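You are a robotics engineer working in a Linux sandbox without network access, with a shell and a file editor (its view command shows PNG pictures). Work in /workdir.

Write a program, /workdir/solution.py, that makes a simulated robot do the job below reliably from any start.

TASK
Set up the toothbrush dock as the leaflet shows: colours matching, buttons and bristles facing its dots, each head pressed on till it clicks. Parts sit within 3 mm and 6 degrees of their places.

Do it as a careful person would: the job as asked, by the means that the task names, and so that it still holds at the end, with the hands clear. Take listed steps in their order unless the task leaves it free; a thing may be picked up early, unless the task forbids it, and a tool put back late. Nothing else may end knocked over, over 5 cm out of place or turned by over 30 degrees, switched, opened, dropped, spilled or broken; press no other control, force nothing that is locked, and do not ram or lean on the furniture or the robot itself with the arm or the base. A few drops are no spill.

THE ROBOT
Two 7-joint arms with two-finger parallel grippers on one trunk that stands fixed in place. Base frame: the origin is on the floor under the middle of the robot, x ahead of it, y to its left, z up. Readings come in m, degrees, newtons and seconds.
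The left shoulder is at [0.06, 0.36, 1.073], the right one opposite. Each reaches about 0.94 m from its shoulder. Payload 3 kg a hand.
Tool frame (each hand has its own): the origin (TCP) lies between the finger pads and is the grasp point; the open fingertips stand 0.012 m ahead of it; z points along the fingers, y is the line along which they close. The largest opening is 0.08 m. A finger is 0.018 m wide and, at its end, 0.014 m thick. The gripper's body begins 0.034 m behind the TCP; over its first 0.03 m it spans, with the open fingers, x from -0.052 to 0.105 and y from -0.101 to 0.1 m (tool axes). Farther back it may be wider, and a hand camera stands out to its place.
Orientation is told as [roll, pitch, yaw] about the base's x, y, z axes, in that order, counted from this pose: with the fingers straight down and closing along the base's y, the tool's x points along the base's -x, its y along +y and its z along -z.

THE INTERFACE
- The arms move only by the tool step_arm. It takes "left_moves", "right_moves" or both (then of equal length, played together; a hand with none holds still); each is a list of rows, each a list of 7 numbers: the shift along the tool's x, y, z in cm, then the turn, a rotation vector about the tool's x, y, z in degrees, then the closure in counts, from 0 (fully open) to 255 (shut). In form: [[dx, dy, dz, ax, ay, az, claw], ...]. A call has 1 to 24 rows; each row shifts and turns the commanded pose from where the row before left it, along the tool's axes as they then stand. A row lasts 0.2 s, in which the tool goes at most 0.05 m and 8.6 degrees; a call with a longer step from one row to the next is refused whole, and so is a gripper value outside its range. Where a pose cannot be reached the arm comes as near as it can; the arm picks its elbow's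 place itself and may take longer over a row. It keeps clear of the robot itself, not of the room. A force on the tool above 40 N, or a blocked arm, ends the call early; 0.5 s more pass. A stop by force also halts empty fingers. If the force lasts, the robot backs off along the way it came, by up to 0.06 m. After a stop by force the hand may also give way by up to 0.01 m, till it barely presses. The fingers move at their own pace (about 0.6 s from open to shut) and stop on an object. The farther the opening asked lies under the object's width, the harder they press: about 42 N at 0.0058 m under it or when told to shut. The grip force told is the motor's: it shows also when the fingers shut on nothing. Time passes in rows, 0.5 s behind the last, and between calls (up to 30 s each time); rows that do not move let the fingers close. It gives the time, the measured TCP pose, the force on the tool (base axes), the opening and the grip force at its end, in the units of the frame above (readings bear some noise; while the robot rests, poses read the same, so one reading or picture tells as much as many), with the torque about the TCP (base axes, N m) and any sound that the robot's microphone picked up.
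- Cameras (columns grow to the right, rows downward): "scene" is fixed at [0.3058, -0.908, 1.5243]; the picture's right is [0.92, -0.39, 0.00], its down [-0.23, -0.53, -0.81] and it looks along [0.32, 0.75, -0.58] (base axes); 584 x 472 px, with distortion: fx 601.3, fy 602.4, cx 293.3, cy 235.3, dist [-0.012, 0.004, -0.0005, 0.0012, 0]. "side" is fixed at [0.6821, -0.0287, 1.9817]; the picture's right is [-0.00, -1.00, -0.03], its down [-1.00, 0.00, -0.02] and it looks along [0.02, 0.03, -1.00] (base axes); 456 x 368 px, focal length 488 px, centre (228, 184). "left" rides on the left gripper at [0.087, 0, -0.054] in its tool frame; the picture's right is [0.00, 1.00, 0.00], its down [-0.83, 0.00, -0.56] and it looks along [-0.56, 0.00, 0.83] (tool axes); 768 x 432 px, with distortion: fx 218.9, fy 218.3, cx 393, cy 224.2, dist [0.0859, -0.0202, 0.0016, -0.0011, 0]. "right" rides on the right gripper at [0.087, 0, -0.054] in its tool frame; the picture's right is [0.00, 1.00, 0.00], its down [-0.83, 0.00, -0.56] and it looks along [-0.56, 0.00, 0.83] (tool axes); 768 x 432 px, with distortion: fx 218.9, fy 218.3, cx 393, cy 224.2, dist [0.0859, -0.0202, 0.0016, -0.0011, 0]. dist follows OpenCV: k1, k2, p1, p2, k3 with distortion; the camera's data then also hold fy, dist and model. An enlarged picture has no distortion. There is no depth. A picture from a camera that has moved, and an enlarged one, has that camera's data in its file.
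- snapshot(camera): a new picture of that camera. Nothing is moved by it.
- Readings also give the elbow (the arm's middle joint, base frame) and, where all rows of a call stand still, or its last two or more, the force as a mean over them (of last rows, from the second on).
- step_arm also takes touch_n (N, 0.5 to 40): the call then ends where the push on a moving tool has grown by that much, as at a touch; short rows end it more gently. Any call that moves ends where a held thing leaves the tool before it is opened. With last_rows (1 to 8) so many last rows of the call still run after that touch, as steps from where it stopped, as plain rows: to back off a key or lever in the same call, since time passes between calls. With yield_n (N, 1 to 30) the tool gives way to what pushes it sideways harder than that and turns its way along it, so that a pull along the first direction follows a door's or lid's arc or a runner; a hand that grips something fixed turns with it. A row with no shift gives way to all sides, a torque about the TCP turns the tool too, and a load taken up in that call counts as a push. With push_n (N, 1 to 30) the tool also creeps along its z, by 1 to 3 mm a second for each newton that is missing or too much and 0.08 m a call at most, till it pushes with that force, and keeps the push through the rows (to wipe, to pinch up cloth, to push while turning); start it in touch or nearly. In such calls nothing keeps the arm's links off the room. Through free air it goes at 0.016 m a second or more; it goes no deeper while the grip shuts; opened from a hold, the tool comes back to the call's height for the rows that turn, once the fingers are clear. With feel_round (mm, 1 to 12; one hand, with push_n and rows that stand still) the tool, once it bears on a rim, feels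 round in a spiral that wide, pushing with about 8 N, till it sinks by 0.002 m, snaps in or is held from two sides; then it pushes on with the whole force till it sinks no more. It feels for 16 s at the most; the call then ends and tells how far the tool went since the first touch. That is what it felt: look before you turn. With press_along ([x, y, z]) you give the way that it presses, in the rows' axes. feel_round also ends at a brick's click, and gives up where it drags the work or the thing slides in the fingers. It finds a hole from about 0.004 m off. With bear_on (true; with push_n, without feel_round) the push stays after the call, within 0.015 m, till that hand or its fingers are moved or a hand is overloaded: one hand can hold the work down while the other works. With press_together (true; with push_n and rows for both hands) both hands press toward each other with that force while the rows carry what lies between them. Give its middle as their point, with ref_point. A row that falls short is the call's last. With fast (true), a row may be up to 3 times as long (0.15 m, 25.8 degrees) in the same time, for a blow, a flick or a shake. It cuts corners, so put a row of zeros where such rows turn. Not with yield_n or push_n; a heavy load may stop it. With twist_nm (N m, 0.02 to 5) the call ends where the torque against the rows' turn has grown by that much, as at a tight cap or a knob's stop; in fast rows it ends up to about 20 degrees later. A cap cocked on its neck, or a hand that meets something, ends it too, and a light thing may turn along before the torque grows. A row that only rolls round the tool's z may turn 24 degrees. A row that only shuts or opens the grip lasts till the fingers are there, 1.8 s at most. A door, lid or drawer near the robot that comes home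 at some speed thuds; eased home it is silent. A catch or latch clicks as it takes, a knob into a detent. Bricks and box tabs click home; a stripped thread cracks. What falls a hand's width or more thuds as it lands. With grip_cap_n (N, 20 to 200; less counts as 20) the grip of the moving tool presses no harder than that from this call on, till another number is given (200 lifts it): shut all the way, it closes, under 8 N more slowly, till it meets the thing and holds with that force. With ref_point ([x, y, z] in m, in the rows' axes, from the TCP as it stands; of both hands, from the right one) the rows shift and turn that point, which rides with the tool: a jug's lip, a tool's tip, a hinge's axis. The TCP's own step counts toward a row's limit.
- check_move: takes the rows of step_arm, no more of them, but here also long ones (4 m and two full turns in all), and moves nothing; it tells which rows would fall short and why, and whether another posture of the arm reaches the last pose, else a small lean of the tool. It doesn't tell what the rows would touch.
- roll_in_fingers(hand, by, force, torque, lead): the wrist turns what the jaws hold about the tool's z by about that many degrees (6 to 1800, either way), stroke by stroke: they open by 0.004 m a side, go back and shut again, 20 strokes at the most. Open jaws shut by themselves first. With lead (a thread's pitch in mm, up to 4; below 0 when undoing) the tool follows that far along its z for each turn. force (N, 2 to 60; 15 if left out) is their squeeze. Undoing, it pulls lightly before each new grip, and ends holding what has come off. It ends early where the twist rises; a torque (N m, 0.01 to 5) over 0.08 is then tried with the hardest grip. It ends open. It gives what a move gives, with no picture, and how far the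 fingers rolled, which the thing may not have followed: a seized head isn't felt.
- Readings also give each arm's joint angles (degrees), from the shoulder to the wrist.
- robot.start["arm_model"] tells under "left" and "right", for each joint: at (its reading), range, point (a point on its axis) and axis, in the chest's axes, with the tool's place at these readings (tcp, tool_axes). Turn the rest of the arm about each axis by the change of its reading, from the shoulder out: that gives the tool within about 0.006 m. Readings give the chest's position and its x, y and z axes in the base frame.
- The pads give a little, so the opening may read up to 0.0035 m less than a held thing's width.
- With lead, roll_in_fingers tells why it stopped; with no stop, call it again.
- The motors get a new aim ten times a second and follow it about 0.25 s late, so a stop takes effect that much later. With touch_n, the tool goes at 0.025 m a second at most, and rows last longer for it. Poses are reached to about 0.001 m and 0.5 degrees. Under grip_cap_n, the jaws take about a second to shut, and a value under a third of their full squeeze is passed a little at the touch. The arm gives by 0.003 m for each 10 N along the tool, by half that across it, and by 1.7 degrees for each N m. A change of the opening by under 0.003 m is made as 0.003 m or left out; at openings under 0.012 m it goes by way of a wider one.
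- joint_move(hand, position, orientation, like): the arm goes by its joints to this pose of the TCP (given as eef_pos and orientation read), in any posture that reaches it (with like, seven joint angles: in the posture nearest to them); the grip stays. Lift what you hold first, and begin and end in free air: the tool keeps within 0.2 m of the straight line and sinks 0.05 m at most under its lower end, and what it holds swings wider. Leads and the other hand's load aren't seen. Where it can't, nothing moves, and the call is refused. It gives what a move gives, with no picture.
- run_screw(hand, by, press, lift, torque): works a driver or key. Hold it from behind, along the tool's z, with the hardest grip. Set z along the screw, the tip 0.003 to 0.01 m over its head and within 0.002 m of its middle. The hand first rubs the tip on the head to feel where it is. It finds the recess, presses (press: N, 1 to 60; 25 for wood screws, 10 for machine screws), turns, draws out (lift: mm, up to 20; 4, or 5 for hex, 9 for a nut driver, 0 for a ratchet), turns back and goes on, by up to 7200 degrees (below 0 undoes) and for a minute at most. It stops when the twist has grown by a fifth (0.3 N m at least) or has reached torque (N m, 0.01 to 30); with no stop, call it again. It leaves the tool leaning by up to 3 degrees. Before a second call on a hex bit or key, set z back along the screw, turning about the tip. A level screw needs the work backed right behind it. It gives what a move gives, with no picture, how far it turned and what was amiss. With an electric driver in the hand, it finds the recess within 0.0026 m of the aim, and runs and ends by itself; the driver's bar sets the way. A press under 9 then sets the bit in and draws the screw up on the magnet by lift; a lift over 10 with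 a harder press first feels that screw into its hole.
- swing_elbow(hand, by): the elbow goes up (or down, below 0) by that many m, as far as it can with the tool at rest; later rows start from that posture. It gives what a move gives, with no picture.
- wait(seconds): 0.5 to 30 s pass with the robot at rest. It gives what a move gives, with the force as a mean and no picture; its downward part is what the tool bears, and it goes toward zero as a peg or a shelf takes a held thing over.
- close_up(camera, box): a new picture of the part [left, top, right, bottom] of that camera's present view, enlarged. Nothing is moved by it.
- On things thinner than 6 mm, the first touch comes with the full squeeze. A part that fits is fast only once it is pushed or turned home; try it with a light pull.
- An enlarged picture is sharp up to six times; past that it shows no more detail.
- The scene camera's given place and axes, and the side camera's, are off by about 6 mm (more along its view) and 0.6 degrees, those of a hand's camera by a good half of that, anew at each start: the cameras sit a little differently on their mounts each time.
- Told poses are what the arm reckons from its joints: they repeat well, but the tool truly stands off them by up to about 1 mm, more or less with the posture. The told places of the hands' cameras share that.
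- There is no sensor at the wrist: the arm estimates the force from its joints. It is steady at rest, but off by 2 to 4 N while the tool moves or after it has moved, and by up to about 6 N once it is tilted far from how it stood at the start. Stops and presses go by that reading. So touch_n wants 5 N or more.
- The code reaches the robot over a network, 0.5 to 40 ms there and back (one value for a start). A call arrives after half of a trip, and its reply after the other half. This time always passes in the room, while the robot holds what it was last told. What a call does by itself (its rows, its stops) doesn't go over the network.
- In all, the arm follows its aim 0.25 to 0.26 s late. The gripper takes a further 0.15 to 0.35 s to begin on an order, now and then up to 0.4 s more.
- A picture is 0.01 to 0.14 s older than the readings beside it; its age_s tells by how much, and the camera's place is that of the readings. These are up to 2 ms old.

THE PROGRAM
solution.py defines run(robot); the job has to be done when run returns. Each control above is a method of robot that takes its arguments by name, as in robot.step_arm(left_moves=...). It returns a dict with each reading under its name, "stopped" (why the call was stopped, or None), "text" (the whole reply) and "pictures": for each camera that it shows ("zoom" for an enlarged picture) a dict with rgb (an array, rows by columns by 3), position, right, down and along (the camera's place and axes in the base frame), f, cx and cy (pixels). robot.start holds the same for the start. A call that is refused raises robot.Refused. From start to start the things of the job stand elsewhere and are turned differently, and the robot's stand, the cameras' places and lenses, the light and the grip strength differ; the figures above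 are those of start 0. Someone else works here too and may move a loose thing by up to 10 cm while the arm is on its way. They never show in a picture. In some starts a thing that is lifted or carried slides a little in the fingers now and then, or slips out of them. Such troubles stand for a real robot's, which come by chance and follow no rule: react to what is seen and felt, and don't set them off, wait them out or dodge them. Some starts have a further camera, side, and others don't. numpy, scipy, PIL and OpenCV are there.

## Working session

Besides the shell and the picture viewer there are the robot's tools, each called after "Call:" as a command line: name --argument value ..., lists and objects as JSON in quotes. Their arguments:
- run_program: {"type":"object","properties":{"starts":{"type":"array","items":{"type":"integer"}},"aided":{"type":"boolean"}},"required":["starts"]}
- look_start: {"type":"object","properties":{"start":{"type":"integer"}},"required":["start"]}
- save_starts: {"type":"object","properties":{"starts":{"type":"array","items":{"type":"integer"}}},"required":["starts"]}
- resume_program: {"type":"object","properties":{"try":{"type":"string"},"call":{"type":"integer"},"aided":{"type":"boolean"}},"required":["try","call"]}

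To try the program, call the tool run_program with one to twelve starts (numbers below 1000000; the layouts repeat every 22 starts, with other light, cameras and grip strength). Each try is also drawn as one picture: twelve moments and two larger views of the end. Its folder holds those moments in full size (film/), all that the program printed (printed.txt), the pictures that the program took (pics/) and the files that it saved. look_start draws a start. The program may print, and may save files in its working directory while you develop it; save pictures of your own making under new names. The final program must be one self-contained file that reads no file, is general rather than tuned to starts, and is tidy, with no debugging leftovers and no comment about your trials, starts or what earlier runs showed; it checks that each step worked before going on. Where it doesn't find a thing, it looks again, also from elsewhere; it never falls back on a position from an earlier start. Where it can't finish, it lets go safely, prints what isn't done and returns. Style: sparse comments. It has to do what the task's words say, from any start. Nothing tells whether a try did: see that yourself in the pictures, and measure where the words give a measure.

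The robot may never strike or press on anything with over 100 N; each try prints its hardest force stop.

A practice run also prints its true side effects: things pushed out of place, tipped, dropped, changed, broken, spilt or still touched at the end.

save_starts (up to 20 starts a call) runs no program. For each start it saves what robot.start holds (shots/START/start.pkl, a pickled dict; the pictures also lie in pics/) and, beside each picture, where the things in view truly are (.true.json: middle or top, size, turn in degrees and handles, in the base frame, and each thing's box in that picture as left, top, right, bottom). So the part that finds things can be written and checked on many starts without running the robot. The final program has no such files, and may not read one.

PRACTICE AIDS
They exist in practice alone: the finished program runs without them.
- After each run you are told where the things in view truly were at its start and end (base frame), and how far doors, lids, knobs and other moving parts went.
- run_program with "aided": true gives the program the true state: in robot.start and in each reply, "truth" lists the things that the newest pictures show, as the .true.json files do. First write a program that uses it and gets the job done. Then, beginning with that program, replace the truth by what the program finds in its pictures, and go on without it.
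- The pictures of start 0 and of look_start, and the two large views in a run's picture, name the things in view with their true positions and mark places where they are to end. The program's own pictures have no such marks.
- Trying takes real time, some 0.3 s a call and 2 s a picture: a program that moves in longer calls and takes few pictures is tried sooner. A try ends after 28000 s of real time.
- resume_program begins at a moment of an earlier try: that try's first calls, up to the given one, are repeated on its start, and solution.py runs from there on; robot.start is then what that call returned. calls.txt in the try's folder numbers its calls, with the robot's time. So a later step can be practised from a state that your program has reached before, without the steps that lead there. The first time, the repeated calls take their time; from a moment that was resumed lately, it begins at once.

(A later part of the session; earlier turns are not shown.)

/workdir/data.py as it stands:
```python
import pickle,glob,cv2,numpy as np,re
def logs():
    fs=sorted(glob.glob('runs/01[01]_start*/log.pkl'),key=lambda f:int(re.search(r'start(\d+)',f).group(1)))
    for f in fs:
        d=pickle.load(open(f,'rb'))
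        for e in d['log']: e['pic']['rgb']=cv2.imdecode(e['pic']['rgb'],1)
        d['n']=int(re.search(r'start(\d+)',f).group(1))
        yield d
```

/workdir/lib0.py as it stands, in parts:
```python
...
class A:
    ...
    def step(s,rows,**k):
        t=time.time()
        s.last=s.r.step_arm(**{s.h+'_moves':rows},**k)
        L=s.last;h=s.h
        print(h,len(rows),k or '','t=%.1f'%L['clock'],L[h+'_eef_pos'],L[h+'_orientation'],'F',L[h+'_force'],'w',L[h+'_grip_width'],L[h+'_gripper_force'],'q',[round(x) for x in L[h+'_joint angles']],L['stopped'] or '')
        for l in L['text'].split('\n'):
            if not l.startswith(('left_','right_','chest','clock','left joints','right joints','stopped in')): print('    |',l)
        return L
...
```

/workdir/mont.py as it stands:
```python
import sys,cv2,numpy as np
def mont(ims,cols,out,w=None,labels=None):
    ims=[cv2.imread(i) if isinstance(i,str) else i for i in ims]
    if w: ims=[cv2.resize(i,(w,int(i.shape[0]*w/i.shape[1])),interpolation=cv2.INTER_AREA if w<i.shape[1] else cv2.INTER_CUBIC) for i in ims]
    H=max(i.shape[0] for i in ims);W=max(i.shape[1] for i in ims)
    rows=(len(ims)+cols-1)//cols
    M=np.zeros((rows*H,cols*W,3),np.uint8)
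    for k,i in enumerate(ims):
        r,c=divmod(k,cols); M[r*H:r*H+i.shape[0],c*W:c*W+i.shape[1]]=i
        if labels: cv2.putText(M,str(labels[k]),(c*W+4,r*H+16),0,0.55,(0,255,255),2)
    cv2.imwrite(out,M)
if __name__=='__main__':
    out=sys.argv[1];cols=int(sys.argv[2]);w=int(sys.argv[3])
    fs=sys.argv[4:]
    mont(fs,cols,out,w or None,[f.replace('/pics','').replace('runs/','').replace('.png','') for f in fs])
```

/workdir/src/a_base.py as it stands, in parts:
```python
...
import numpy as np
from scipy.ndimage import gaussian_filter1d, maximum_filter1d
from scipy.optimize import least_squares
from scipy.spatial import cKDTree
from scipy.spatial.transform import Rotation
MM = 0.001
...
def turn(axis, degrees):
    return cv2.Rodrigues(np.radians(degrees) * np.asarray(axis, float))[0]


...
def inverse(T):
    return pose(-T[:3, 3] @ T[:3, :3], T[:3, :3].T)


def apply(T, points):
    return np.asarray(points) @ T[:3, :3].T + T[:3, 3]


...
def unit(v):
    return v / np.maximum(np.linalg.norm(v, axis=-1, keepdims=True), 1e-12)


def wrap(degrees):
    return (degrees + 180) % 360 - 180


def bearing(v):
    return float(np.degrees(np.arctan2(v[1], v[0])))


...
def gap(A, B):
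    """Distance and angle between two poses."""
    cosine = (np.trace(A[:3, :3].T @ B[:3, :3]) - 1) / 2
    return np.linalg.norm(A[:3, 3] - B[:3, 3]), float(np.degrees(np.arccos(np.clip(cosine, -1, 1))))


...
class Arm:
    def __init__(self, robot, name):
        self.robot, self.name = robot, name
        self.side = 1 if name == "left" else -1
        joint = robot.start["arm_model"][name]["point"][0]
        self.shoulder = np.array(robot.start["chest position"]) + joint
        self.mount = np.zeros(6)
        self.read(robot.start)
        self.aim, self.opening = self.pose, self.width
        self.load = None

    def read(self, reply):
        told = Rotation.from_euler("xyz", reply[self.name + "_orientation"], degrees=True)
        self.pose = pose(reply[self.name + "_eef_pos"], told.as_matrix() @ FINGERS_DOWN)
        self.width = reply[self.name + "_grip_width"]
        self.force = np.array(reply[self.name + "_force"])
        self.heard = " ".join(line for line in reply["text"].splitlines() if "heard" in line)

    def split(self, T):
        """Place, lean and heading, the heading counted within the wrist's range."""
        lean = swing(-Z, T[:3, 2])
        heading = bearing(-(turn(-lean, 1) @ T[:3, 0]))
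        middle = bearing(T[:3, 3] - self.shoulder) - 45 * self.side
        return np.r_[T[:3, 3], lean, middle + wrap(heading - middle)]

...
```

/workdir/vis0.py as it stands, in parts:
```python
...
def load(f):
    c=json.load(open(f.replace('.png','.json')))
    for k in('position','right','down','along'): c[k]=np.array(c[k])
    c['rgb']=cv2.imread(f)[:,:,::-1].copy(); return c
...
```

View /workdir/pics/m.png

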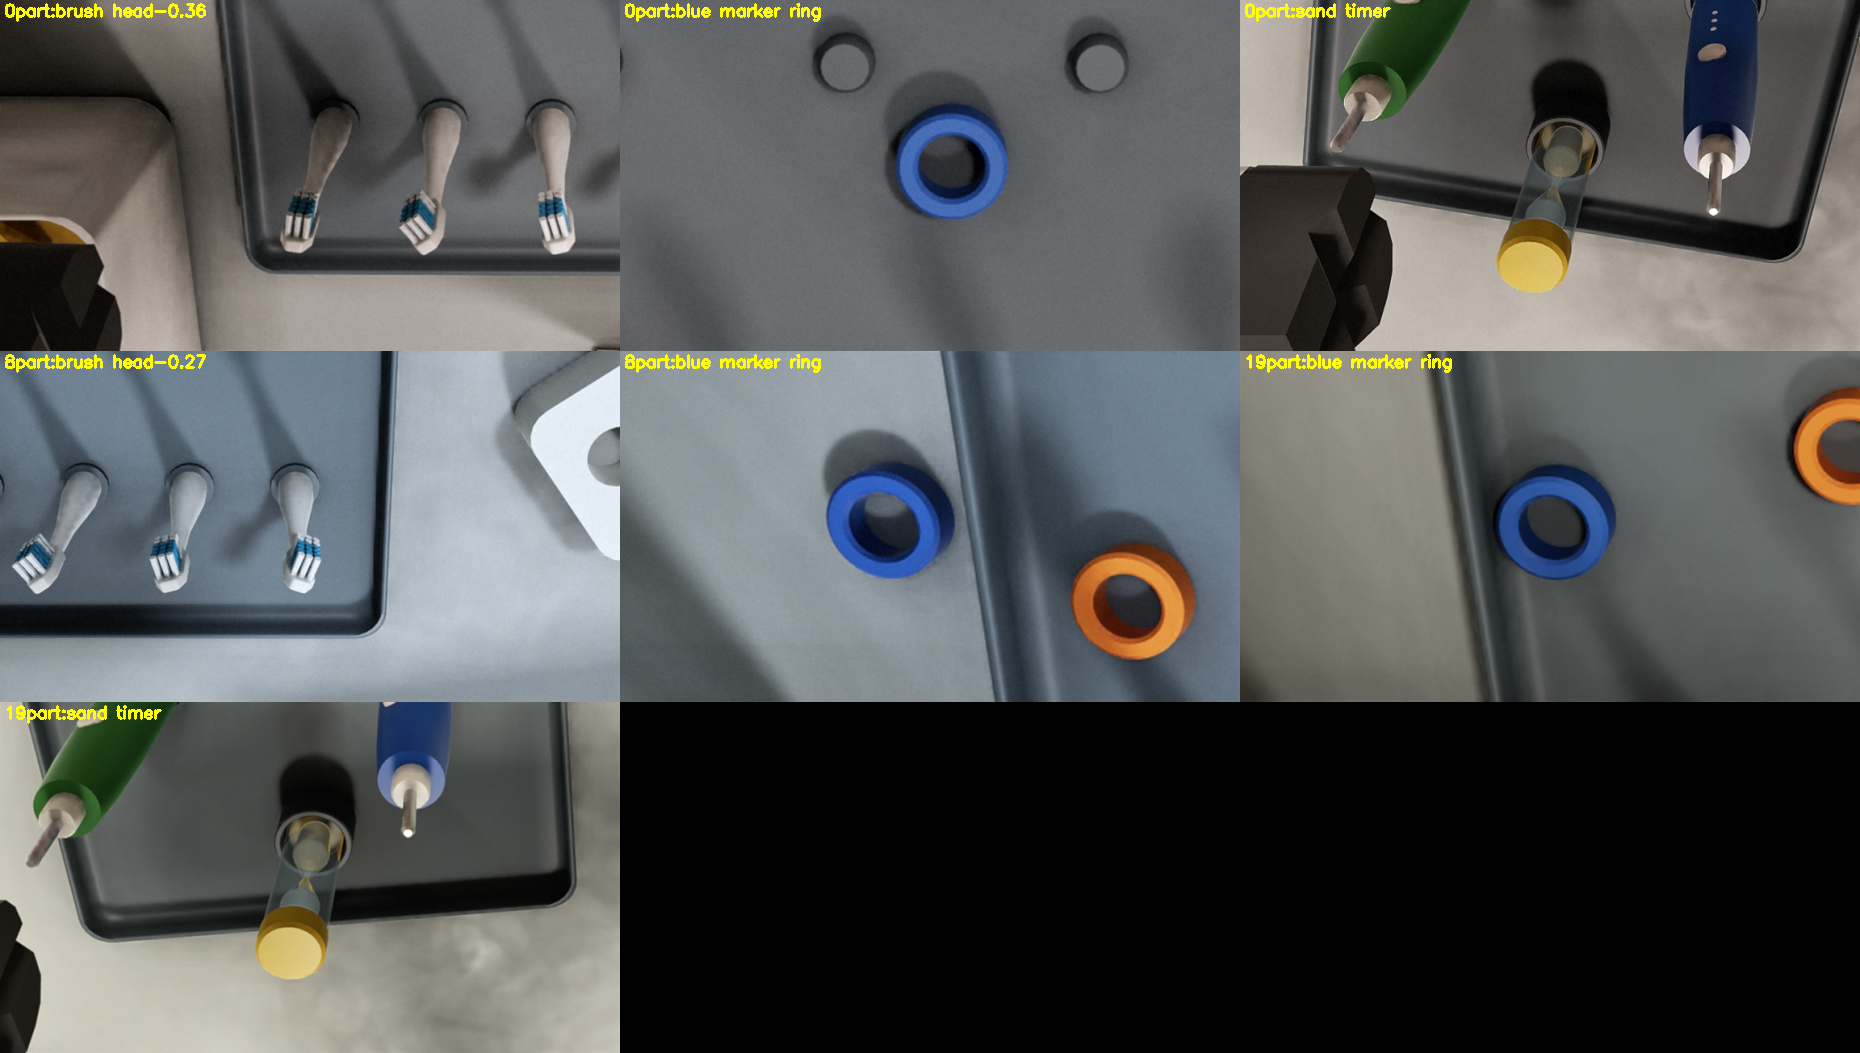

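View /workdir/pics/m2.png

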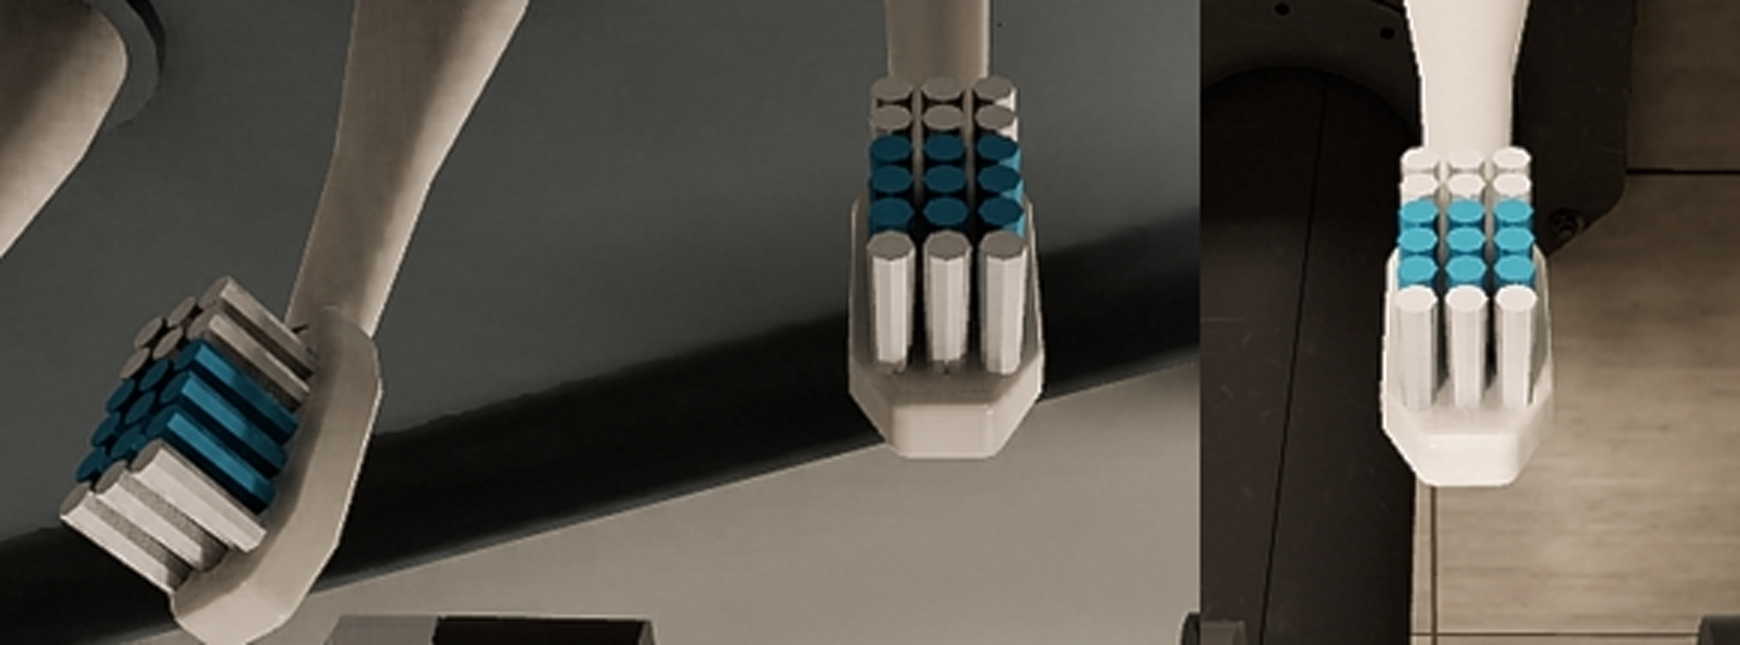

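```bash
cd /workdir && sed -i 's/from scipy.spatial import cKDTree/from scipy.spatial import ConvexHull, cKDTree/; s/from scipy.ndimage import gaussian_filter1d, maximum_filter1d/from scipy.ndimage import gaussian_filter1d/' src/a_base.py && cat > src/b_shapes.py <<'E'


class Shape:
    """A union of convex solids, each given by its corners in millimetres."""

    def __init__(self, spacing, plain=(), tinted=()):
        self.planes, lines, skin = [], [], []
        chance = np.random.default_rng(0)
        for index, corners in enumerate([*plain, *tinted]):
            hull = ConvexHull(np.asarray(corners, float) * MM)
            self.planes.append(np.unique(hull.equations.round(7), axis=0))
            for face, (triangle, neighbours) in enumerate(zip(hull.points[hull.simplices], hull.neighbors)):
                normal = hull.equations[face, :3]
                for k, other in enumerate(neighbours):
                    a, b, beyond = triangle[k - 1], triangle[k - 2], hull.equations[other, :3]
                    n = int(np.linalg.norm(b - a) / (spacing * MM) + chance.random())
                    if other > face and normal @ beyond < 0.99999:
                        lines += [np.r_[a + (b - a) * (i + 0.5) / n, unit(b - a), normal, beyond] for i in range(n)]
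                area = np.linalg.norm(np.cross(triangle[1] - triangle[0], triangle[2] - triangle[0])) / 2
                n = int(area / (1.5 * spacing * MM) ** 2 + chance.random())
                skin += [np.r_[w @ triangle, normal, index >= len(plain)] for w in chance.dirichlet([1, 1, 1], n)]
        self.lines, self.skin = np.array(lines), np.array(skin)
        self.tint = self.skin[self.skin[:, 6] > 0, :6]
        points = np.vstack([self.lines[:, :3], self.skin[:, :3]])
        self.cloud = points[np.unique(np.round(points / (1.2 * spacing * MM)), axis=0, return_index=True)[1]]
        self.low, self.high = points.min(0), points.max(0)
        self.middle, self.size = (self.low + self.high) / 2, np.linalg.norm(self.high - self.low)

    def hides(self, points, eye):
        hidden = np.zeros(len(points), bool)
        for planes in self.planes:
            start = points @ planes[:, :3].T + planes[:, 3] + 0.03 * MM
            slope = (eye - points) @ planes[:, :3].T
            crossing = -start / np.where(np.abs(slope) < 1e-12, 1e-12, slope)
            enters = np.where(slope < 0, crossing, 0).max(1).clip(0)
            hidden |= enters < np.where(slope >= 0, crossing, 1).min(1)
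        return hidden

    def outline(self, eye):
        """Points and directions of the contours and creases that show from the eye."""
        ray = eye - self.lines[:, :3]
        a, b = self.lines[:, 6:9], self.lines[:, 9:]
        front_a, front_b = (ray * a).sum(1) > 0, (ray * b).sum(1) > 0
        lines = self.lines[(front_a != front_b) | (front_a & ((a * b).sum(1) < 0.5))]
        return lines[~self.hides(lines[:, :3], eye), :6]

    def patches(self, eye):
        facing = self.tint[(unit(eye - self.tint[:, :3]) * self.tint[:, 3:]).sum(1) > 0.3, :3]
        return facing[~self.hides(facing, eye)]


def turned(*profile, at=(0, 0), sides=32):
    spokes = np.arange(sides) * 2 * np.pi / sides
    return [(at[0] + r * np.cos(a), at[1] + r * np.sin(a), z) for z, r in profile for a in spokes]


def box(xs, ys, zs):
    return list(itertools.product(xs, ys, zs))


def slab(half_x, half_y, radius, zs):
    return [p for x, y, _ in box((radius - half_x, half_x - radius), (radius - half_y, half_y - radius), (0,))
            for p in turned((zs[0], radius), (zs[1], radius), at=(x, y), sides=16)]


def mirrored(solids):
    return [[(x, side * y, z) for x, y, z in solid] for solid in solids for side in (1, -1)]


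HOLE_PITCH, HOLE_DEPTH, DOCK_HEIGHT, DOT_AHEAD = 48 * MM, 22 * MM, 30 * MM, 31 * MM
TRAY_FLOOR, RING_SEAT, HEAD_SEAT, SHAFT_TIP = 6 * MM, 118 * MM, 126 * MM, 147 * MM
TRAY_HALF = np.array([135, 115]) * MM

DOCK_MARKS = ([turned((-1, 13.55), (0.05, 13.55), at=(0, 48 * k)) for k in range(-2, 3)]
              + [turned((-1, 7.25), (0.05, 7.25), at=(31, 48 * k)) for k in range(-2, 2)])
DOCK = Shape(4, [[(x + 6, y, z) for x, y, z in slab(42, 125, 16, (-30, 0))], *DOCK_MARKS])
DOCK_FACE = Shape(3, [box((-60, 60), (-400, 400), (-30, 0)), *DOCK_MARKS])
DOCK_FACE.lines = DOCK_FACE.lines[np.abs(DOCK_FACE.lines[:, 0]) < 50 * MM]
DOCK_FACE.lines = DOCK_FACE.lines[np.abs(DOCK_FACE.lines[:, 1]) < 120 * MM]
TRAY = Shape(4, [*mirrored([box((-130, 130), (112, 115), (0, 26))]),
                 box((132, 135), (-110, 110), (0, 26)), box((-135, -132), (-110, 110), (0, 26))])
TUB = Shape(8, [slab(150, 95, 20, (0, 90))])
LEAFLET = Shape(12, [[(x + 0.45 * z, y, z) for x, y, z in box((0, 3), (-215, 215), (0, 290))]])
CUP = Shape(4, [turned((0, 17.5), (20, 17.5), sides=16)])
PEG = Shape(3, [turned((0, 5.5), (7, 5.5), sides=8)])

BUTTON = [(z, y, 78 + x) for x, y, z in turned((10, 5.5), (13.7, 5.5), sides=16)]
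HEAD_PLATE = [(x, side * y, z) for x in (-2.8, 1.8) for side in (1, -1)
              for y, z in ((3, 60.5), (6, 65), (6, 82), (3, 86))]
SHAPES = {
    "handle": Shape(2.5, [turned((117, 5.8), (125.4, 5.8), (126, 5.2)), turned((125, 2), (146, 2), (147, 1.1), sides=16),
                          BUTTON],
                    [turned((0, 11.5), (1.5, 13), (85, 13), (100, 12.2), (118, 10.5))]),
    "ring": Shape(1.2, [turned((-0.05, 6.4), (8.05, 6.4))], [turned((0, 9.5), (0.8, 10.25), (7.2, 10.25), (8, 9.5))]),
    "head": Shape(1.2, [turned((0, 7.8), (12, 7.7), (46, 3.4)), turned((38, 4.06), (63, 3.06)), HEAD_PLATE,
                        box((1, 11.2), (-4.7, 4.7), (65, 71)), box((1, 11.2), (-4.7, 4.7), (80.5, 83.2))],
                  [box((1, 11.2), (-4.7, 4.7), (71, 80.5))]),
    "timer": Shape(2, [turned((11, 12.5), (79, 12.5))],
                   [turned((0, 11.5), (1.5, 13), (12, 13)), turned((78, 13), (88.5, 13), (90, 11.5))]),
}
FINGER = np.array([[(-9, 9), (0, 14), (-7.5, 12)], [(-10, 10), (0, 20), (-20, -7.5)], [(-11, 11), (0, 26), (-34, -20)]])
PALM = np.array([[(-21, 21), (-103, 103), (-60, -34)], [(-25, 25), (-103, 103), (-114, -60)],
                 [(-56, -21), (-17, 17), (-84, -46)], [(76, 113), (-13, 13), (-85, -51)],
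                 [(21, 85), (-13, 13), (-100, -74)], [(-45, 45), (-45, 95), (-260, -114)]])


def hand_boxes(opening):
    """Boxes as (box, axis, low or high) in the tool's frame; the six finger boxes come first."""
    finger = FINGER * MM + np.array([0, opening / 2, 0])[:, None]
    other = finger.copy()
    other[:, 1] = -finger[:, 1, ::-1]
    return np.concatenate([finger, other, PALM * MM])
E
cat > src/c_vision.py <<'E'


class View:
    """An enlarged picture of a hand's camera, with the hand as it then stood."""

    def __init__(self, arm, picture):
        self.arm, self.hand, self.opening = arm, arm.pose, arm.width
        self.rgb = picture["rgb"].astype(np.float32)
        self.focal, self.centre = picture["f"], np.array([picture["cx"], picture["cy"]])
        self.limit = np.array(self.rgb.shape[1::-1]) - 1
        u, _, vt = np.linalg.svd(np.array([picture[k] for k in ("right", "down", "along")]).T)
        self.told = pose(picture["position"], u @ vt)
        self.maps = {}

    @property
    def camera(self):
        return self.told @ pose(self.arm.mount[:3], turn(self.arm.mount[3:], 1))

    def project(self, points):
        local = apply(inverse(self.camera), points)
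        return local[..., :2] / np.maximum(local[..., 2:], 1e-3) * self.focal + self.centre

    def at_height(self, pixel, z):
        camera = self.camera
        ray = camera[:3, :3] @ np.r_[(pixel - self.centre) / self.focal, 1]
        return camera[:3, 3] + ray * (z - camera[2, 3]) / min(ray[2], -1e-3)

    def shows(self, points):
        """Which points lie in the picture and not behind a finger."""
        pixels = self.project(points)
        if "free" not in self.maps:
            free = np.ones(self.rgb.shape[:2], np.uint8)
            for sides in hand_boxes(self.opening)[:6]:
                corners = self.project(apply(self.hand, box(*(sides + [-MM, MM]))))
                cv2.fillConvexPoly(free, cv2.convexHull(corners.astype(np.int32)), 0)
            self.maps["free"] = free
        return (pixels > 4).all(-1) & (pixels < self.limit - 4).all(-1) & (self.pick(self.maps["free"], pixels) > 0)

    def pick(self, image, pixels):
        cell = np.clip(pixels + 0.5, 0, self.limit).astype(int)
        return image[cell[..., 1], cell[..., 0]]

    def sample(self, pixels):
        return cv2.remap(self.rgb, pixels.astype(np.float32), None, cv2.INTER_LINEAR, borderMode=cv2.BORDER_REPLICATE)

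    def edges(self, blur):
        if ("edges", blur) not in self.maps:
            if "edges" not in self.maps:
                self.maps["edges"] = edge_map(self.rgb)
            self.maps["edges", blur] = cv2.GaussianBlur(self.maps["edges"], None, blur) * (1 + blur / 3)
        return self.maps["edges", blur]

    def tint(self, hue, blur=0):
        """How surely each pixel has the hue."""
        if ("tint", hue, blur) not in self.maps:
            if blur:
                found = cv2.GaussianBlur(self.tint(hue), None, blur)
            else:
                h, s, v = cv2.split(cv2.cvtColor(cv2.GaussianBlur(self.rgb, None, 0.7) * self.arm.gains, cv2.COLOR_RGB2HSV))
                found = (np.clip((19 - np.abs(wrap(h - hue))) / 6, 0, 1) * np.clip((s - 0.2) / 0.15, 0, 1)
                         * np.clip((s * v - 7) / 8, 0, 1))
            self.maps["tint", hue, blur] = found
        return self.maps["tint", hue, blur]


def edge_map(rgb):
    """Edges as vectors at twice their normal's angle, of a length that levels off at 1."""
    level = np.log(cv2.GaussianBlur(rgb, None, 0.9) + 25)
    gx, gy = (cv2.Sobel(level, -1, dx, 1 - dx, scale=1 / 8) for dx in (1, 0))
    xx, yy, xy = (gx * gx).sum(2), (gy * gy).sum(2), (gx * gy).sum(2)
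    return np.dstack([xx - yy, 2 * xy]) / (xx + yy + 0.002)[..., None]


def doubled(normals):
    return np.c_[normals[:, 0] ** 2 - normals[:, 1] ** 2, 2 * normals[:, 0] * normals[:, 1]]


class Sighting:
    """What a view should show of a shape, and how that moves when the frame moves."""

    def __init__(self, view, shape, T, frame, screens):
        self.view, eye = view, view.camera[:3, 3]
        lines, patches = (f(apply(inverse(T), eye)) for f in (shape.outline, shape.patches))
        points = apply(T, np.vstack([lines[:, :3], patches]))
        seen = view.shows(points)
        for screen, S in screens:
            seen[seen] = ~screen.hides(apply(inverse(S), points[seen]), apply(inverse(S), eye))
        lines, points = lines[seen[:len(lines)]], points[seen]
        self.count, self.local, self.pixels = len(lines), lines[:, :3], view.project(points)
        along = unit(view.project(points[:self.count] + 1e-4 * lines[:, 3:] @ T[:3, :3].T) - self.pixels[:self.count])
        self.normals = along[:, ::-1] * [-1, 1]
        moves = [*frame[:3, :3].T, *(np.radians(np.cross(axis, points - frame[:3, 3])) for axis in frame[:3, :3].T)]
        self.motion = np.stack([view.project(points + 1e-5 * m) - self.pixels for m in moves], -1) / 1e-5
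        self.across = np.einsum("ni,nij->nj", self.normals, self.motion[:self.count])
        self.scale = view.focal * MM / np.linalg.norm(apply(T, shape.middle) - eye)

    def scores(self, steps, hue, blur):
        pixels = self.pixels + np.einsum("nij,sj->sni", self.motion, steps, optimize=True)
        score = (self.view.pick(self.view.edges(blur), pixels[:, :self.count]) * doubled(self.normals)).sum(2).mean(1)
        if hue is not None and len(self.pixels) > self.count:
            score += self.view.pick(self.view.tint(hue, blur), pixels[:, self.count:]).mean(1)
        return score

    def offsets(self, reach):
        """Pixels from each contour point to the best edge across it, and whether there is one."""
        s = np.arange(-np.ceil(reach) - 2, np.ceil(reach) + 2.1, 0.5)
        level = np.log(self.view.sample(self.pixels[:self.count, None] + s[:, None] * self.normals[:, None]) + 25)
        slope = np.linalg.norm(gaussian_filter1d(level, 1.6, axis=1, order=1), axis=2) * 2
        a, b, c = slope[:, :-2], slope[:, 1:-1], slope[:, 2:]
        worth = np.where((b > a) & (b >= c) & (b > 0.02), np.sqrt(b), 0) * np.exp(-(s[1:-1] / reach) ** 2)
        best = np.arange(self.count), worth.argmax(1)
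        fraction = (a - c)[best] / np.minimum((a - 2 * b + c)[best], -1e-9) / 4
        return s[1:-1][best[1]] + fraction, worth[best] > 0


def nudge(frame, step):
    return frame @ pose(step[:3], turn(step[3:], 1)) @ inverse(frame)


class Fit:
    """Lays a shape onto views. The spread (mm, degrees) is about the frame's axes."""

    def __init__(self, shape, T, views, spread, hue=None, frame=None, screens=()):
        self.shape, self.views, self.hue, self.screens = shape, views, hue, screens
        self.start, self.frame = T, T if frame is None else frame
        self.spread = np.array(spread, float) * [MM, MM, MM, 1, 1, 1]
        self.step = np.zeros(6)
        self.support = self.colour = 0.0
        self.matches = []
        if self.search():
            self.refine()

    @property
    def pose(self):
        return nudge(self.frame, self.step) @ self.start

    @property
    def quality(self):
        return self.support * (1 if self.hue is None else min(1.0, self.colour / 0.8))

    def sightings(self):
        frame = nudge(self.frame, self.step) @ self.frame
        found = [Sighting(view, self.shape, self.pose, frame, self.screens) for view in self.views]
        return [s for s in found if s.count >= 12]

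    def search(self):
        chance = np.random.default_rng(0)
        scatter = np.diag(self.spread)
        for _ in range(3):
            sightings = self.sightings()
            if not sightings:
                return False
            shift = np.zeros(6)
            for _ in range(2):
                steps = shift + np.vstack([np.zeros(6), chance.normal(size=(300, 6))]) @ scatter.T
                score = -0.01 * (((self.step + steps) / self.spread) ** 2).sum(1)
                for s in sightings:
                    blur = np.sqrt(((s.across @ scatter) ** 2).sum(1).mean()) / 4
                    score += s.scores(steps, self.hue, 2 ** int(np.clip(np.log2(blur + 1), 0, 4))) / len(sightings)
                best = steps[np.argsort(-score)[:20]]
                shift = best[:5].mean(0)
                scatter = np.linalg.cholesky((best - shift).T @ (best - shift) / 20 + 0.15 * scatter @ scatter.T)
            self.step += shift
        return True

    def refine(self):
        for width in (0.8, 0.5, 0.3, 0.3):
            sightings = self.sightings()
            if not sightings:
                return
            reach = [max(width * s.scale, 4 * width) for s in sightings]
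            found = [s.offsets(r) for s, r in zip(sightings, reach)]
            J = np.vstack([s.across / r for s, r in zip(sightings, reach)])
            wanted = np.concatenate([f[0] / r for f, r in zip(found, reach)])
            valid = np.concatenate([f[1] for f in found])
            shift, prior = np.zeros(6), np.diag(self.spread ** -2)
            for _ in range(4):
                weight = 0.5 * valid / (1 + (2 * (wanted - J @ shift)) ** 2) ** 2
                shift = np.linalg.solve((J.T * weight) @ J + prior, (J.T * weight) @ wanted - prior @ self.step)
            self.step += shift
        good = [ok & (np.abs(offset - s.across @ shift) < r) for s, r, (offset, ok) in zip(sightings, reach, found)]
        self.matches = [(s.view, s.local[g], (s.pixels[:s.count] + offset[:, None] * s.normals)[g], s.normals[g])
                        for s, g, (offset, _) in zip(sightings, good, found)]
        aligned = [(s.view.pick(s.view.edges(1), s.pixels[:s.count]) * doubled(s.normals)).sum(1) > 0.1 for s in sightings]
        self.support = float((np.concatenate(good) & np.concatenate(aligned)).mean())
        if self.hue is not None:
            tint = np.concatenate([s.view.pick(s.view.tint(self.hue), s.pixels[s.count:]) for s in sightings])
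            self.colour = float(tint.mean()) if len(tint) else 0.8


class Plan:
    """The edges of several views, laid out on a level plane over the work area."""
    CELL, CORNER, SIZE = 2 * MM, np.array([0.3, -0.9]), (850, 450)

    def __init__(self, views, z):
        self.z = z
        cells = np.stack(np.meshgrid(np.arange(self.SIZE[0]), np.arange(self.SIZE[1]))[::-1], -1)
        points = np.dstack([self.CORNER + self.CELL * cells, np.full(cells.shape[:2], z)])
        total, count = 0, 0
        for view in views:
            seen = cv2.erode(view.shows(points).astype(np.float32), np.ones((5, 5)))[..., None]
            total, count = total + seen * edge_map(view.sample(view.project(points))), count + seen
        self.edges = np.float32(total / np.maximum(count, 1))

    def search(self, shape, height, headings):
        """Scores and poses of the places where the shape's edges at that height fit, best first."""
        lines = shape.outline(100 * Z)
        lines = lines[np.abs(lines[:, 2] - height) < MM]
        half = int(np.abs(np.hypot(lines[:, 0], lines[:, 1])).max() / self.CELL) + 2
        padded = cv2.copyMakeBorder(self.edges, half, half, half, half, cv2.BORDER_CONSTANT)
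        best, facing = np.full(self.edges.shape[:2], -1.0), np.zeros(self.edges.shape[:2])
        for heading in headings:
            R = turn(Z, heading)
            cells = np.round(lines[:, :3] @ R.T / self.CELL).astype(int) + half
            template = np.zeros((2 * half + 1, 2 * half + 1, 2), np.float32)
            np.add.at(template, (cells[:, 0], cells[:, 1]), doubled((lines[:, 3:] @ R.T)[:, :2] * [-1, 1]) / len(lines))
            score = cv2.matchTemplate(padded, template, cv2.TM_CCORR)
            facing[score > best] = heading
            best = np.maximum(best, score)
        while True:
            cell = np.unravel_index(best.argmax(), best.shape)
            yield best[cell], pose([*(self.CORNER + self.CELL * np.array(cell)), self.z - height], turn(Z, facing[cell]))
            cv2.circle(best, (int(cell[1]), int(cell[0])), 10, -1.0, -1)
E
cat > off.py <<'E'
import time,sys
from data import *
from mont import mont
src=''.join(open(f).read() for f in sorted(glob.glob('src/[a-z]_*.py')))
exec(compile(src,'solution','exec'))
class FA:
    def __init__(s,n): s.name=n;s.mount=np.zeros(6);s.gains=np.ones(3,np.float32)
def views(d):
    arms={h:FA(h) for h in('left','right')};out=[]
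    for e in d['log']:
        a=arms[e['arm']];a.pose=e['pose'];a.width=e['width'];v=View(a,e['pic']);v.tag=e['tag'];out.append(v)
    return arms,out
def tpose(t):
    n=t['name'];c=np.array(t['centre']);R=turn(Z,t['yaw']-90)
    if 'dock' in n: return pose(c+R@[-.006,0,.015],R)
    if n=='brush head': c=c-R@[.0017,0,0]
    return pose([c[0],c[1],t['foot_top_z'][0]],R)
def err(T,t):
    G=tpose(t);return np.round(np.r_[(T[:3,3]-G[:3,3])*1000,wrap(bearing(T[:3,0])-bearing(G[:3,0]))],1)
def draw(v,items,k=1):
    im=cv2.resize(np.clip(v.rgb[:,:,::-1],0,255).astype(np.uint8),None,fx=k,fy=k,interpolation=cv2.INTER_CUBIC)
    for sh,T in items:
        s=Sighting(v,sh,T,T,())
        for p in s.pixels[:s.count]: cv2.circle(im,(int(((p[0]+.5)*k-.5)*16),int(((p[1]+.5)*k-.5)*16)),14,(0,0,255),-1,cv2.LINE_AA,4)
    return im
E
cat > t1.py <<'E'
from off import *
ims=[]
for d in logs():
    arms,V=views(d);S=[v for v in V if v.tag=='survey'];t=time.time()
    K=d['known']
    p=Plan(S,0.77);g=p.search(DOCK,0,range(0,360,3));s,T=next(g);s2,_=next(g)
    f=Fit(DOCK_FACE,T,S[2:3],[4,4,1,.2,.2,2])
    o=f"{d['n']} dock {s:.2f} {s2:.2f} {err(T,K['toothbrush dock'])} {err(f.pose,K['toothbrush dock'])} {f.support:.2f}"
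    items=[(DOCK,T)]
    p=Plan(S,0.766);g=p.search(TRAY,.026,np.arange(-45,45,1.5));tr=[]
    for s,T in itertools.islice(g,60):
        if all(gap(T,U)[0]>0.2 for U in tr):
            tr.append(T);k=K.get('handle tray' if T[1,3]>0 else 'brush head tray');items.append((TRAY,T))
            o+=f" tray {s:.2f} {err(T@pose(axes=turn(Z,180)),k) if k else None}"
            if len(tr)==2: break
    p=Plan(S,0.83);g=p.search(TUB,.09,np.arange(-20,20,2));s,T=next(g);items.append((TUB,T))
    o+=f" tub {s:.2f} {np.round(T[:2,3],3)} {bearing(T[:3,0]):.0f} t {time.time()-t:.1f}"
    print(o);ims.append(draw(S[5],items))
mont(ims,3,'pics/m.png',620)
E
python3 t1.py
```

```text
0 dock 0.55 0.38 [-0.1  4.4  0.  -1. ] [ 2.4  3.9  0.7 -0.4] 0.96 tray 0.75 [-9.  6.  0.  0.] tray 0.72 [-4.  1.  0.  0.] tub 0.40 [0.7   0.694] 0 t 6.7
1 dock 0.79 0.55 [2.7 2.2 0.  2. ] [5.2 0.3 0.  0.7] 1.00 tray 0.61 [-10.   8.   0.   0.] tray 0.59 [-3. -5.  0. -1.] tub 0.41 [ 0.68  -0.596] 0 t 6.7
2 dock 0.76 0.56 [-0.8  1.4  0.  -1. ] [-3.3  2.6 -0.4  0.1] 1.00 tray 0.59 [-10.  -6.   0.  -1.] tray 0.58 [-5.  14.   0.   1.5] tub 0.39 [0.696 0.692] 0 t 6.7
3 dock 0.76 0.54 [-1.3  1.2  0.  -1. ] [-4.4 -1.3 -0.7  0.1] 0.94 tray 0.61 [-11.    9.    0.   -0.5] tray 0.56 [-13.  -7.   0.  -0.] tub 0.45 [0.676 0.496] 0 t 6.6
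4 dock 0.88 0.62 [ 2.4 -1.8  0.   0. ] [ 4.3  0.   0.5 -0.2] 1.00 tray 0.74 [-5.  -4.   0.  -0.5] tray 0.62 [-3.  -8.   0.   0.5] tub 0.41 [0.702 0.604] 0 t 6.6
5 dock 0.81 0.57 [ 0.1 -0.3  0.   0. ] [-1.7 -0.4 -0.8  0.1] 1.00 tray 0.60 [-9. -6.  0. -0.] tray 0.59 [-9.   9.   0.  -1.5] tub 0.46 [0.718 0.534] 0 t 6.7
8 dock 0.82 0.58 [-1.1 -1.5  0.   0. ] [-2.   0.6 -0.5 -0.4] 1.00 tray 0.65 [-7.  -6.   0.  -1.5] tray 0.57 [ -9. -10.   0.  -1.] tub 0.45 [ 0.814 -0.59 ] -2 t 6.6
9 dock 0.86 0.62 [-3.8 -1.9  0.   0. ] [-5.5 -3.6 -0.5 -0.7] 0.97 tray 0.69 [-7.  -1.   0.  -1.5] tray 0.60 [-14.  -7.   0.   0.] tub 0.42 [ 0.672 -0.602] 0 t 6.4
13 dock 0.69 0.53 [ 3.7  0.8  0.  -1. ] [ 9.2  2.4  0.6 -0.5] 0.88 tray 0.57 [-5.  6.  0.  0.] tray 0.57 [-9.   2.   0.  -0.5] tub 0.37 [ 0.716 -0.728] -2 t 6.7
15 dock 0.55 0.41 [-7.   3.5  0.   0. ] [ 1.6 -4.6  0.9  0.1] 0.97 tray 0.61 [-13.   6.   0.   0.] tray 0.59 [-15. -11.   0.   1.] tub 0.45 [ 0.71  -0.704] -2 t 6.9
17 dock 0.70 0.51 [-6.3  1.9  0.   0. ] [-3.  -8.4 -0.2  0. ] 1.00 tray 0.69 [-13.    8.    0.   -0.5] tray 0.65 [-13.  -6.   0.   0.] tub 0.37 [0.768 0.566] 0 t 7.5
19 dock 0.55 0.37 [-2.5 -0.8  0.   2. ] [-2.  -2.7  0.7  0.2] 1.00 tray 0.75 [-6.  2.  0.  1.] tray 0.71 [-9.  -5.   0.  -0.5] tub 0.43 [0.714 0.496] 0 t 7.5
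```

View /workdir/pics/m.png

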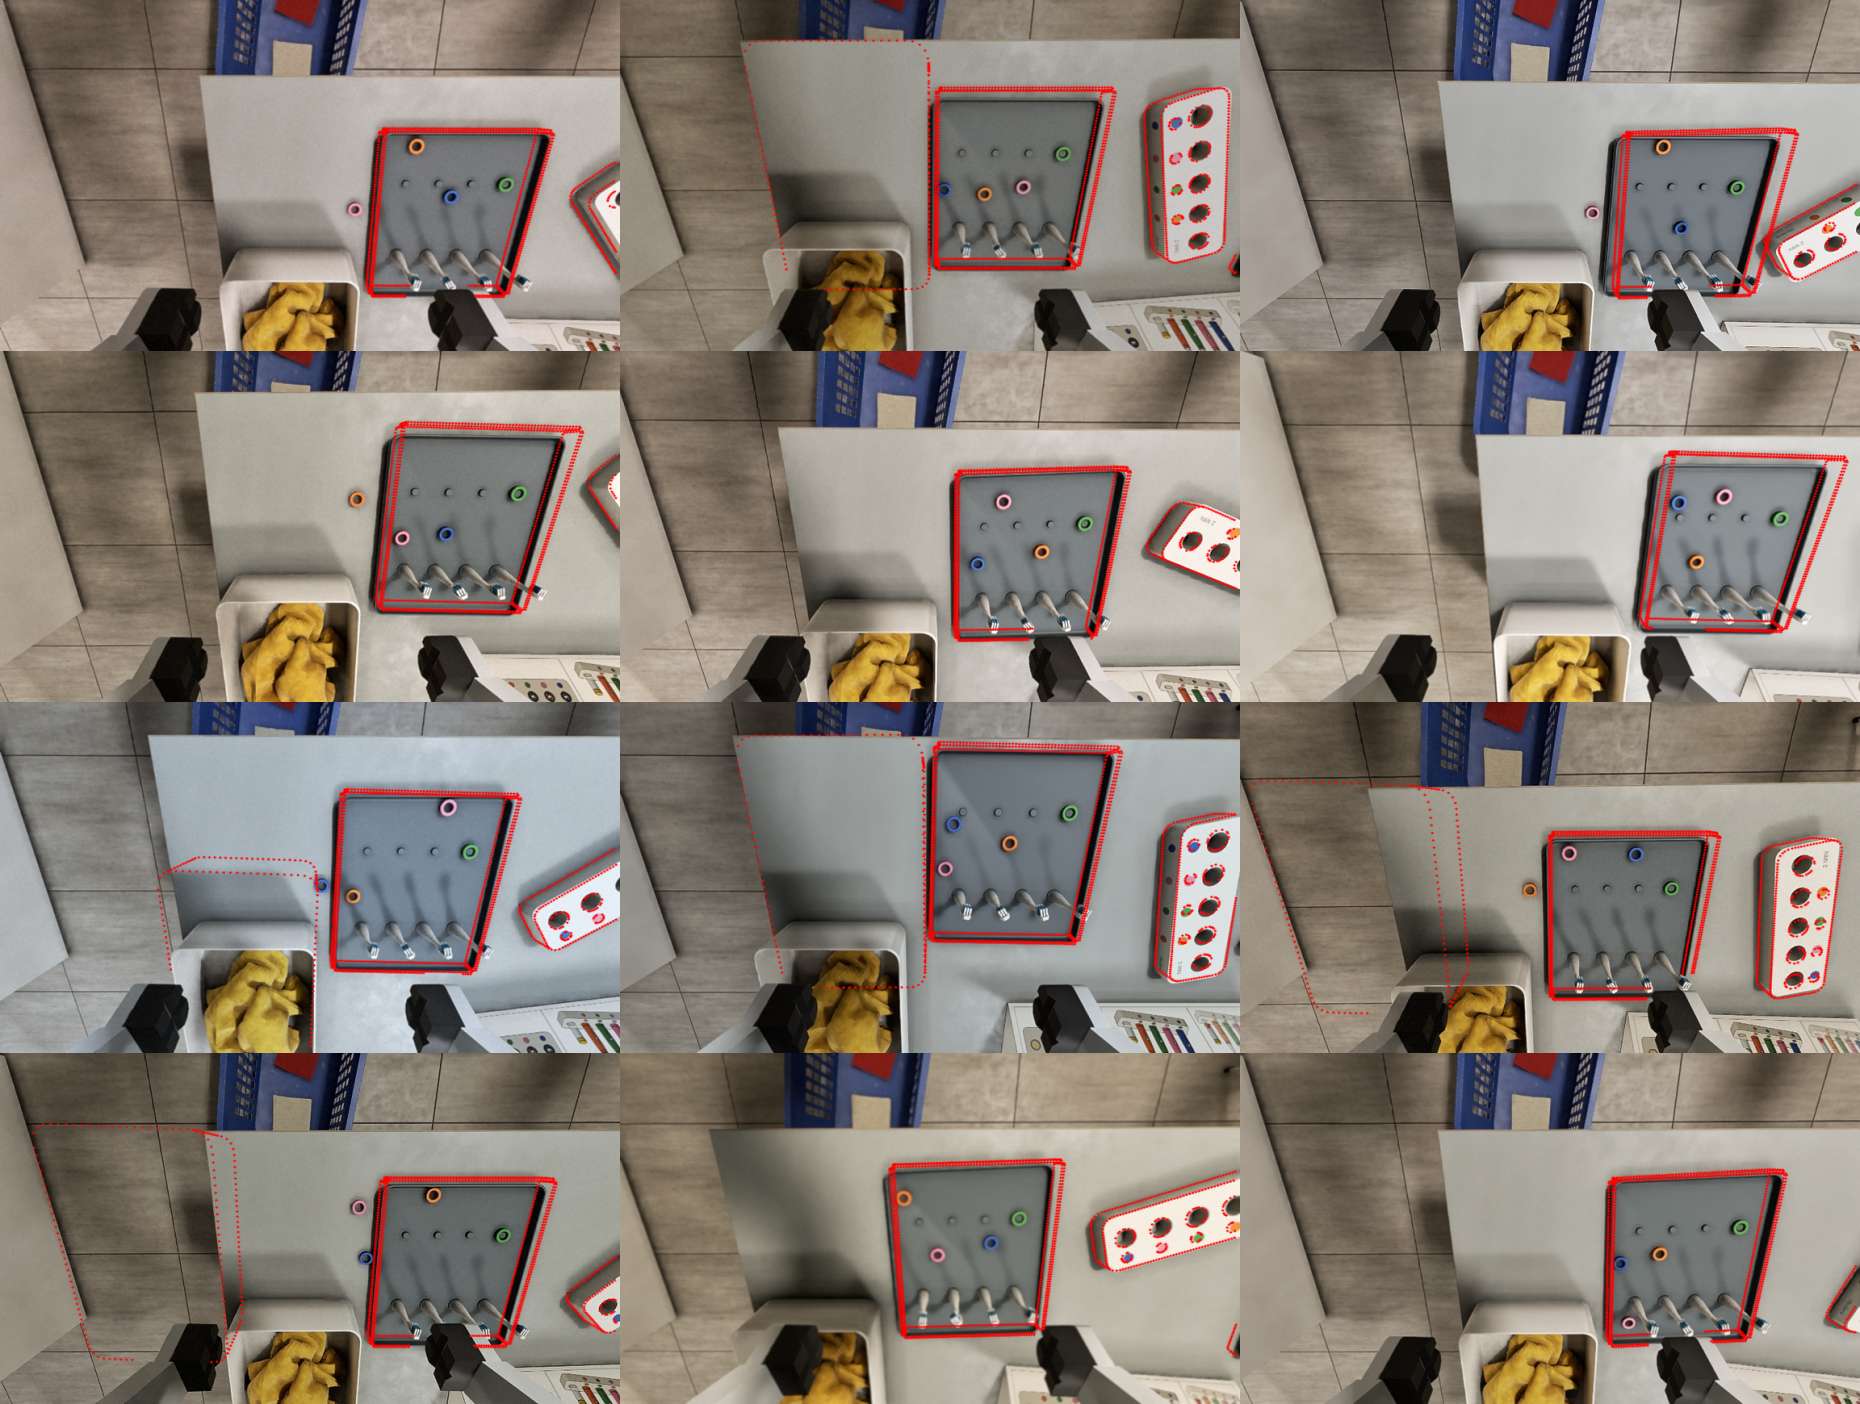

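```bash
cd /workdir && cat >> src/c_vision.py <<'E'


def calibrate(fits, dock):
    """Finds how the cameras sit on their hands from views of the dock; gives the dock's pose."""
    matches = [match for fit in fits for match in fit.matches]
    arms = list(dict.fromkeys(view.arm for view, *_ in matches))
    spread = np.array([4 * MM] * 3 + [0.35] * 3)

    def placed(x):
        return dock @ pose(x[:3], turn(Z, x[3]))

    def misses(x):
        for arm, mount in zip(arms, x[4:].reshape(-1, 6)):
            arm.mount = mount * spread
        return np.concatenate([x[4:]] + [((view.project(apply(placed(x), local)) - pixels) * normals).sum(1)
                                         for view, local, pixels, normals in matches])

    unknown = np.r_[[MM] * 3, 0.3, np.full(6 * len(arms), 0.3)]
    best = least_squares(misses, 0 * unknown, x_scale=unknown, loss="soft_l1").x
    misses(best)
    return placed(best)
E
cat > t2.py <<'E'
from off import *
out={}
for d in logs():
    arms,V=views(d);K=d['known'];T=tpose(K['toothbrush dock']);t=time.time()
    C=[v for v in V if v.tag=='calib']
    for it in range(2):
        fits=[Fit(DOCK_FACE,T,[v],[5,5,4,.5,.5,1.5] if it==0 else [1,1,1,.3,.3,.5]) for v in C]
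        T=calibrate([f for f in fits if f.support>.6],T)
    print(d['n'],[round(f.support,2) for f in fits],err(T,K['toothbrush dock']),*[np.round(a.mount*[1e3,1e3,1e3,1,1,1],1) for a in arms.values()],'res',np.round(np.abs([f.step[:3] for f in fits]).max(0)*1e3,1),round(time.time()-t,1))
    out[d['n']]={h:a.mount for h,a in arms.items()}
pickle.dump(out,open('mounts.pkl','wb'))
E
python3 t2.py
cat >> off.py <<'E'
def cal(d):
    arms,V=views(d);m=pickle.load(open('mounts.pkl','rb'))[d['n']]
    for h in arms: arms[h].mount=m[h]
    return arms,V
def ortho(v,T,hx,hy,res):
    xs=np.arange(hx,-hx,-res);ys=np.arange(hy,-hy,-res);Yy,Xx=np.meshgrid(ys,xs)
    return np.clip(v.sample(v.project(apply(T,np.dstack([Xx,Yy,0*Xx])))),0,255).astype(np.uint8)[:,:,::-1].copy()
E
python3 - <<'E'
from off import *
for d in logs():
    if d['n']!=8: continue
    arms,V=cal(d);S=[v for v in V if v.tag=='survey'];k=d['known']['brush head tray'];print(k)
    ims=[]
    for z in (0.746,0.756,0.766):
        T=pose([*k['centre'][:2],z]);o=[ortho(v,T,.16,.15,.0005) for v in S[3:6]]
        im=np.dstack([cv2.cvtColor(x,cv2.COLOR_BGR2GRAY) for x in o]);im=cv2.convertScaleAbs(im,alpha=1.6)
        cv2.rectangle(im,(300-230,320-270),(300+230,320+270),(0,255,255),1);ims.append(im)
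    for z in (0.81,0.83,0.85):
        T=pose([0.9,-0.58,z]);o=[ortho(v,T,.16,.15,.0005) for v in S[3:6]]
        ims.append(np.dstack([cv2.cvtColor(x,cv2.COLOR_BGR2GRAY) for x in o]))
    mont(ims,3,'pics/m.png')
E
```

```text
0 [1.0, 0.99, 0.96, 0.99, 1.0, 1.0, 1.0, 1.0] [-0.4  1.2 -0.4 -0.1] [-4.3 -1.3  8.  -0.1  0.2 -0.2] [-2.2  0.5  9.6 -0.4 -0.2 -0.2] res [0.3 0.4 0.3] 0.9
1 [1.0, 1.0, 1.0, 1.0, 0.99, 1.0, 1.0, 1.0] [0.6 0.4 0.4 0.6] [-0.8 -3.  -1.9  0.1  0.1  0.3] [-2.  -3.3 -2.2 -0.3 -0.1 -0. ] res [0.3 0.3 0.5] 0.9
2 [1.0, 1.0, 0.99, 1.0, 1.0, 1.0, 0.99, 0.97] [-0.2  0.3 -0.  -0.2] [-0.2  1.   0.4 -0.3 -0.3  0.3] [ 2.  -2.  -0.4  0.1 -0.1 -0.1] res [0.2 0.3 0.4] 0.8
3 [1.0, 1.0, 1.0, 0.99, 1.0, 1.0, 0.99, 1.0] [ 0.2 -0.9 -0.   0.1] [-1.3  1.9 -4.  -0.3  0.2  0. ] [-1.4 -0.7  2.   0.3 -0.   0.2] res [0.3 0.3 0.5] 0.9
4 [1.0, 1.0, 1.0, 0.99, 1.0, 1.0, 0.98, 1.0] [ 0.8 -0.2  0.5  0.1] [-2.3 -2.7  0.1  0.1  0.2 -0.4] [ 2.5  0.3  6.  -0.1  0.2 -0.2] res [0.3 0.2 0.4] 1.0
5 [1.0, 1.0, 0.97, 1.0, 1.0, 1.0, 1.0, 1.0] [-0.4  0.3 -0.2  0.2] [-3.3 -2.1 -1.2 -0.4  0.5 -0. ] [ 4.2 -1.2 -1.5  0.2 -0.3 -0.3] res [0.3 0.2 0.4] 0.9
8 [1.0, 0.99, 0.99, 1.0, 1.0, 1.0, 1.0, 1.0] [ 0.3  0.1  0.  -0.1] [-2.3  2.  -2.4 -0.   0.4  0. ] [ 3.6  1.3  5.6 -0.1  0.3 -0.5] res [0.8 0.8 1. ] 0.8
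9 [1.0, 1.0, 1.0, 0.99, 0.99, 0.99, 1.0, 1.0] [-0.5  0.1 -0.6 -0.1] [ 2.   1.9 -1.1 -0.2  0.3 -0.5] [-0.7  1.1  4.5 -0.1  0.6 -0.4] res [0.3 0.3 0.4] 0.9
13 [1.0, 0.99, 1.0, 1.0, 1.0, 1.0, 1.0] [-0.1  0.8 -0.3 -0.6] [ 0.8 -4.6  4.   0.6 -0.5  0.1] [ 0.4 -3.5 -4.5 -0.1  0.   0.9] res [0.2 0.3 0.3] 0.8
15 [1.0, 1.0, 1.0, 1.0, 1.0, 0.99, 0.95, 0.99] [-0.4  0.9  0.1 -0.1] [ 1.9 -0.6  3.8  0.2  0.5  0.1] [-5.4  2.1 -1.3 -0.4 -0.3  0.2] res [0.2 0.3 0.4] 0.8
17 [1.0, 1.0, 1.0, 0.99, 1.0, 1.0, 0.96, 0.99] [ 0.4 -0.  -0.1  0.3] [ 6.7  1.6 -2.  -0.1  0.4 -0.2] [ 0.4  5.   3.4 -0.3 -0.4 -0.1] res [0.4 0.2 0.5] 1.0
19 [1.0, 1.0, 0.99, 0.99, 0.99, 0.97, 0.98, 0.97] [-0.2 -0.1 -1.1 -0.1] [ 1.6  0.1  6.  -0.1  0.1  0.3] [ 1.3  2.   3.6  0.2 -0.5  0. ] res [0.6 0.4 0.7] 0.9
{'name': 'brush head tray', 'centre': [0.715, -0.34, 0.753], 'size': [0.23, 0.27, 0.026], 'yaw': -90.0, 'tilt': 0, 'foot_top_z': [0.74, 0.766]}
```

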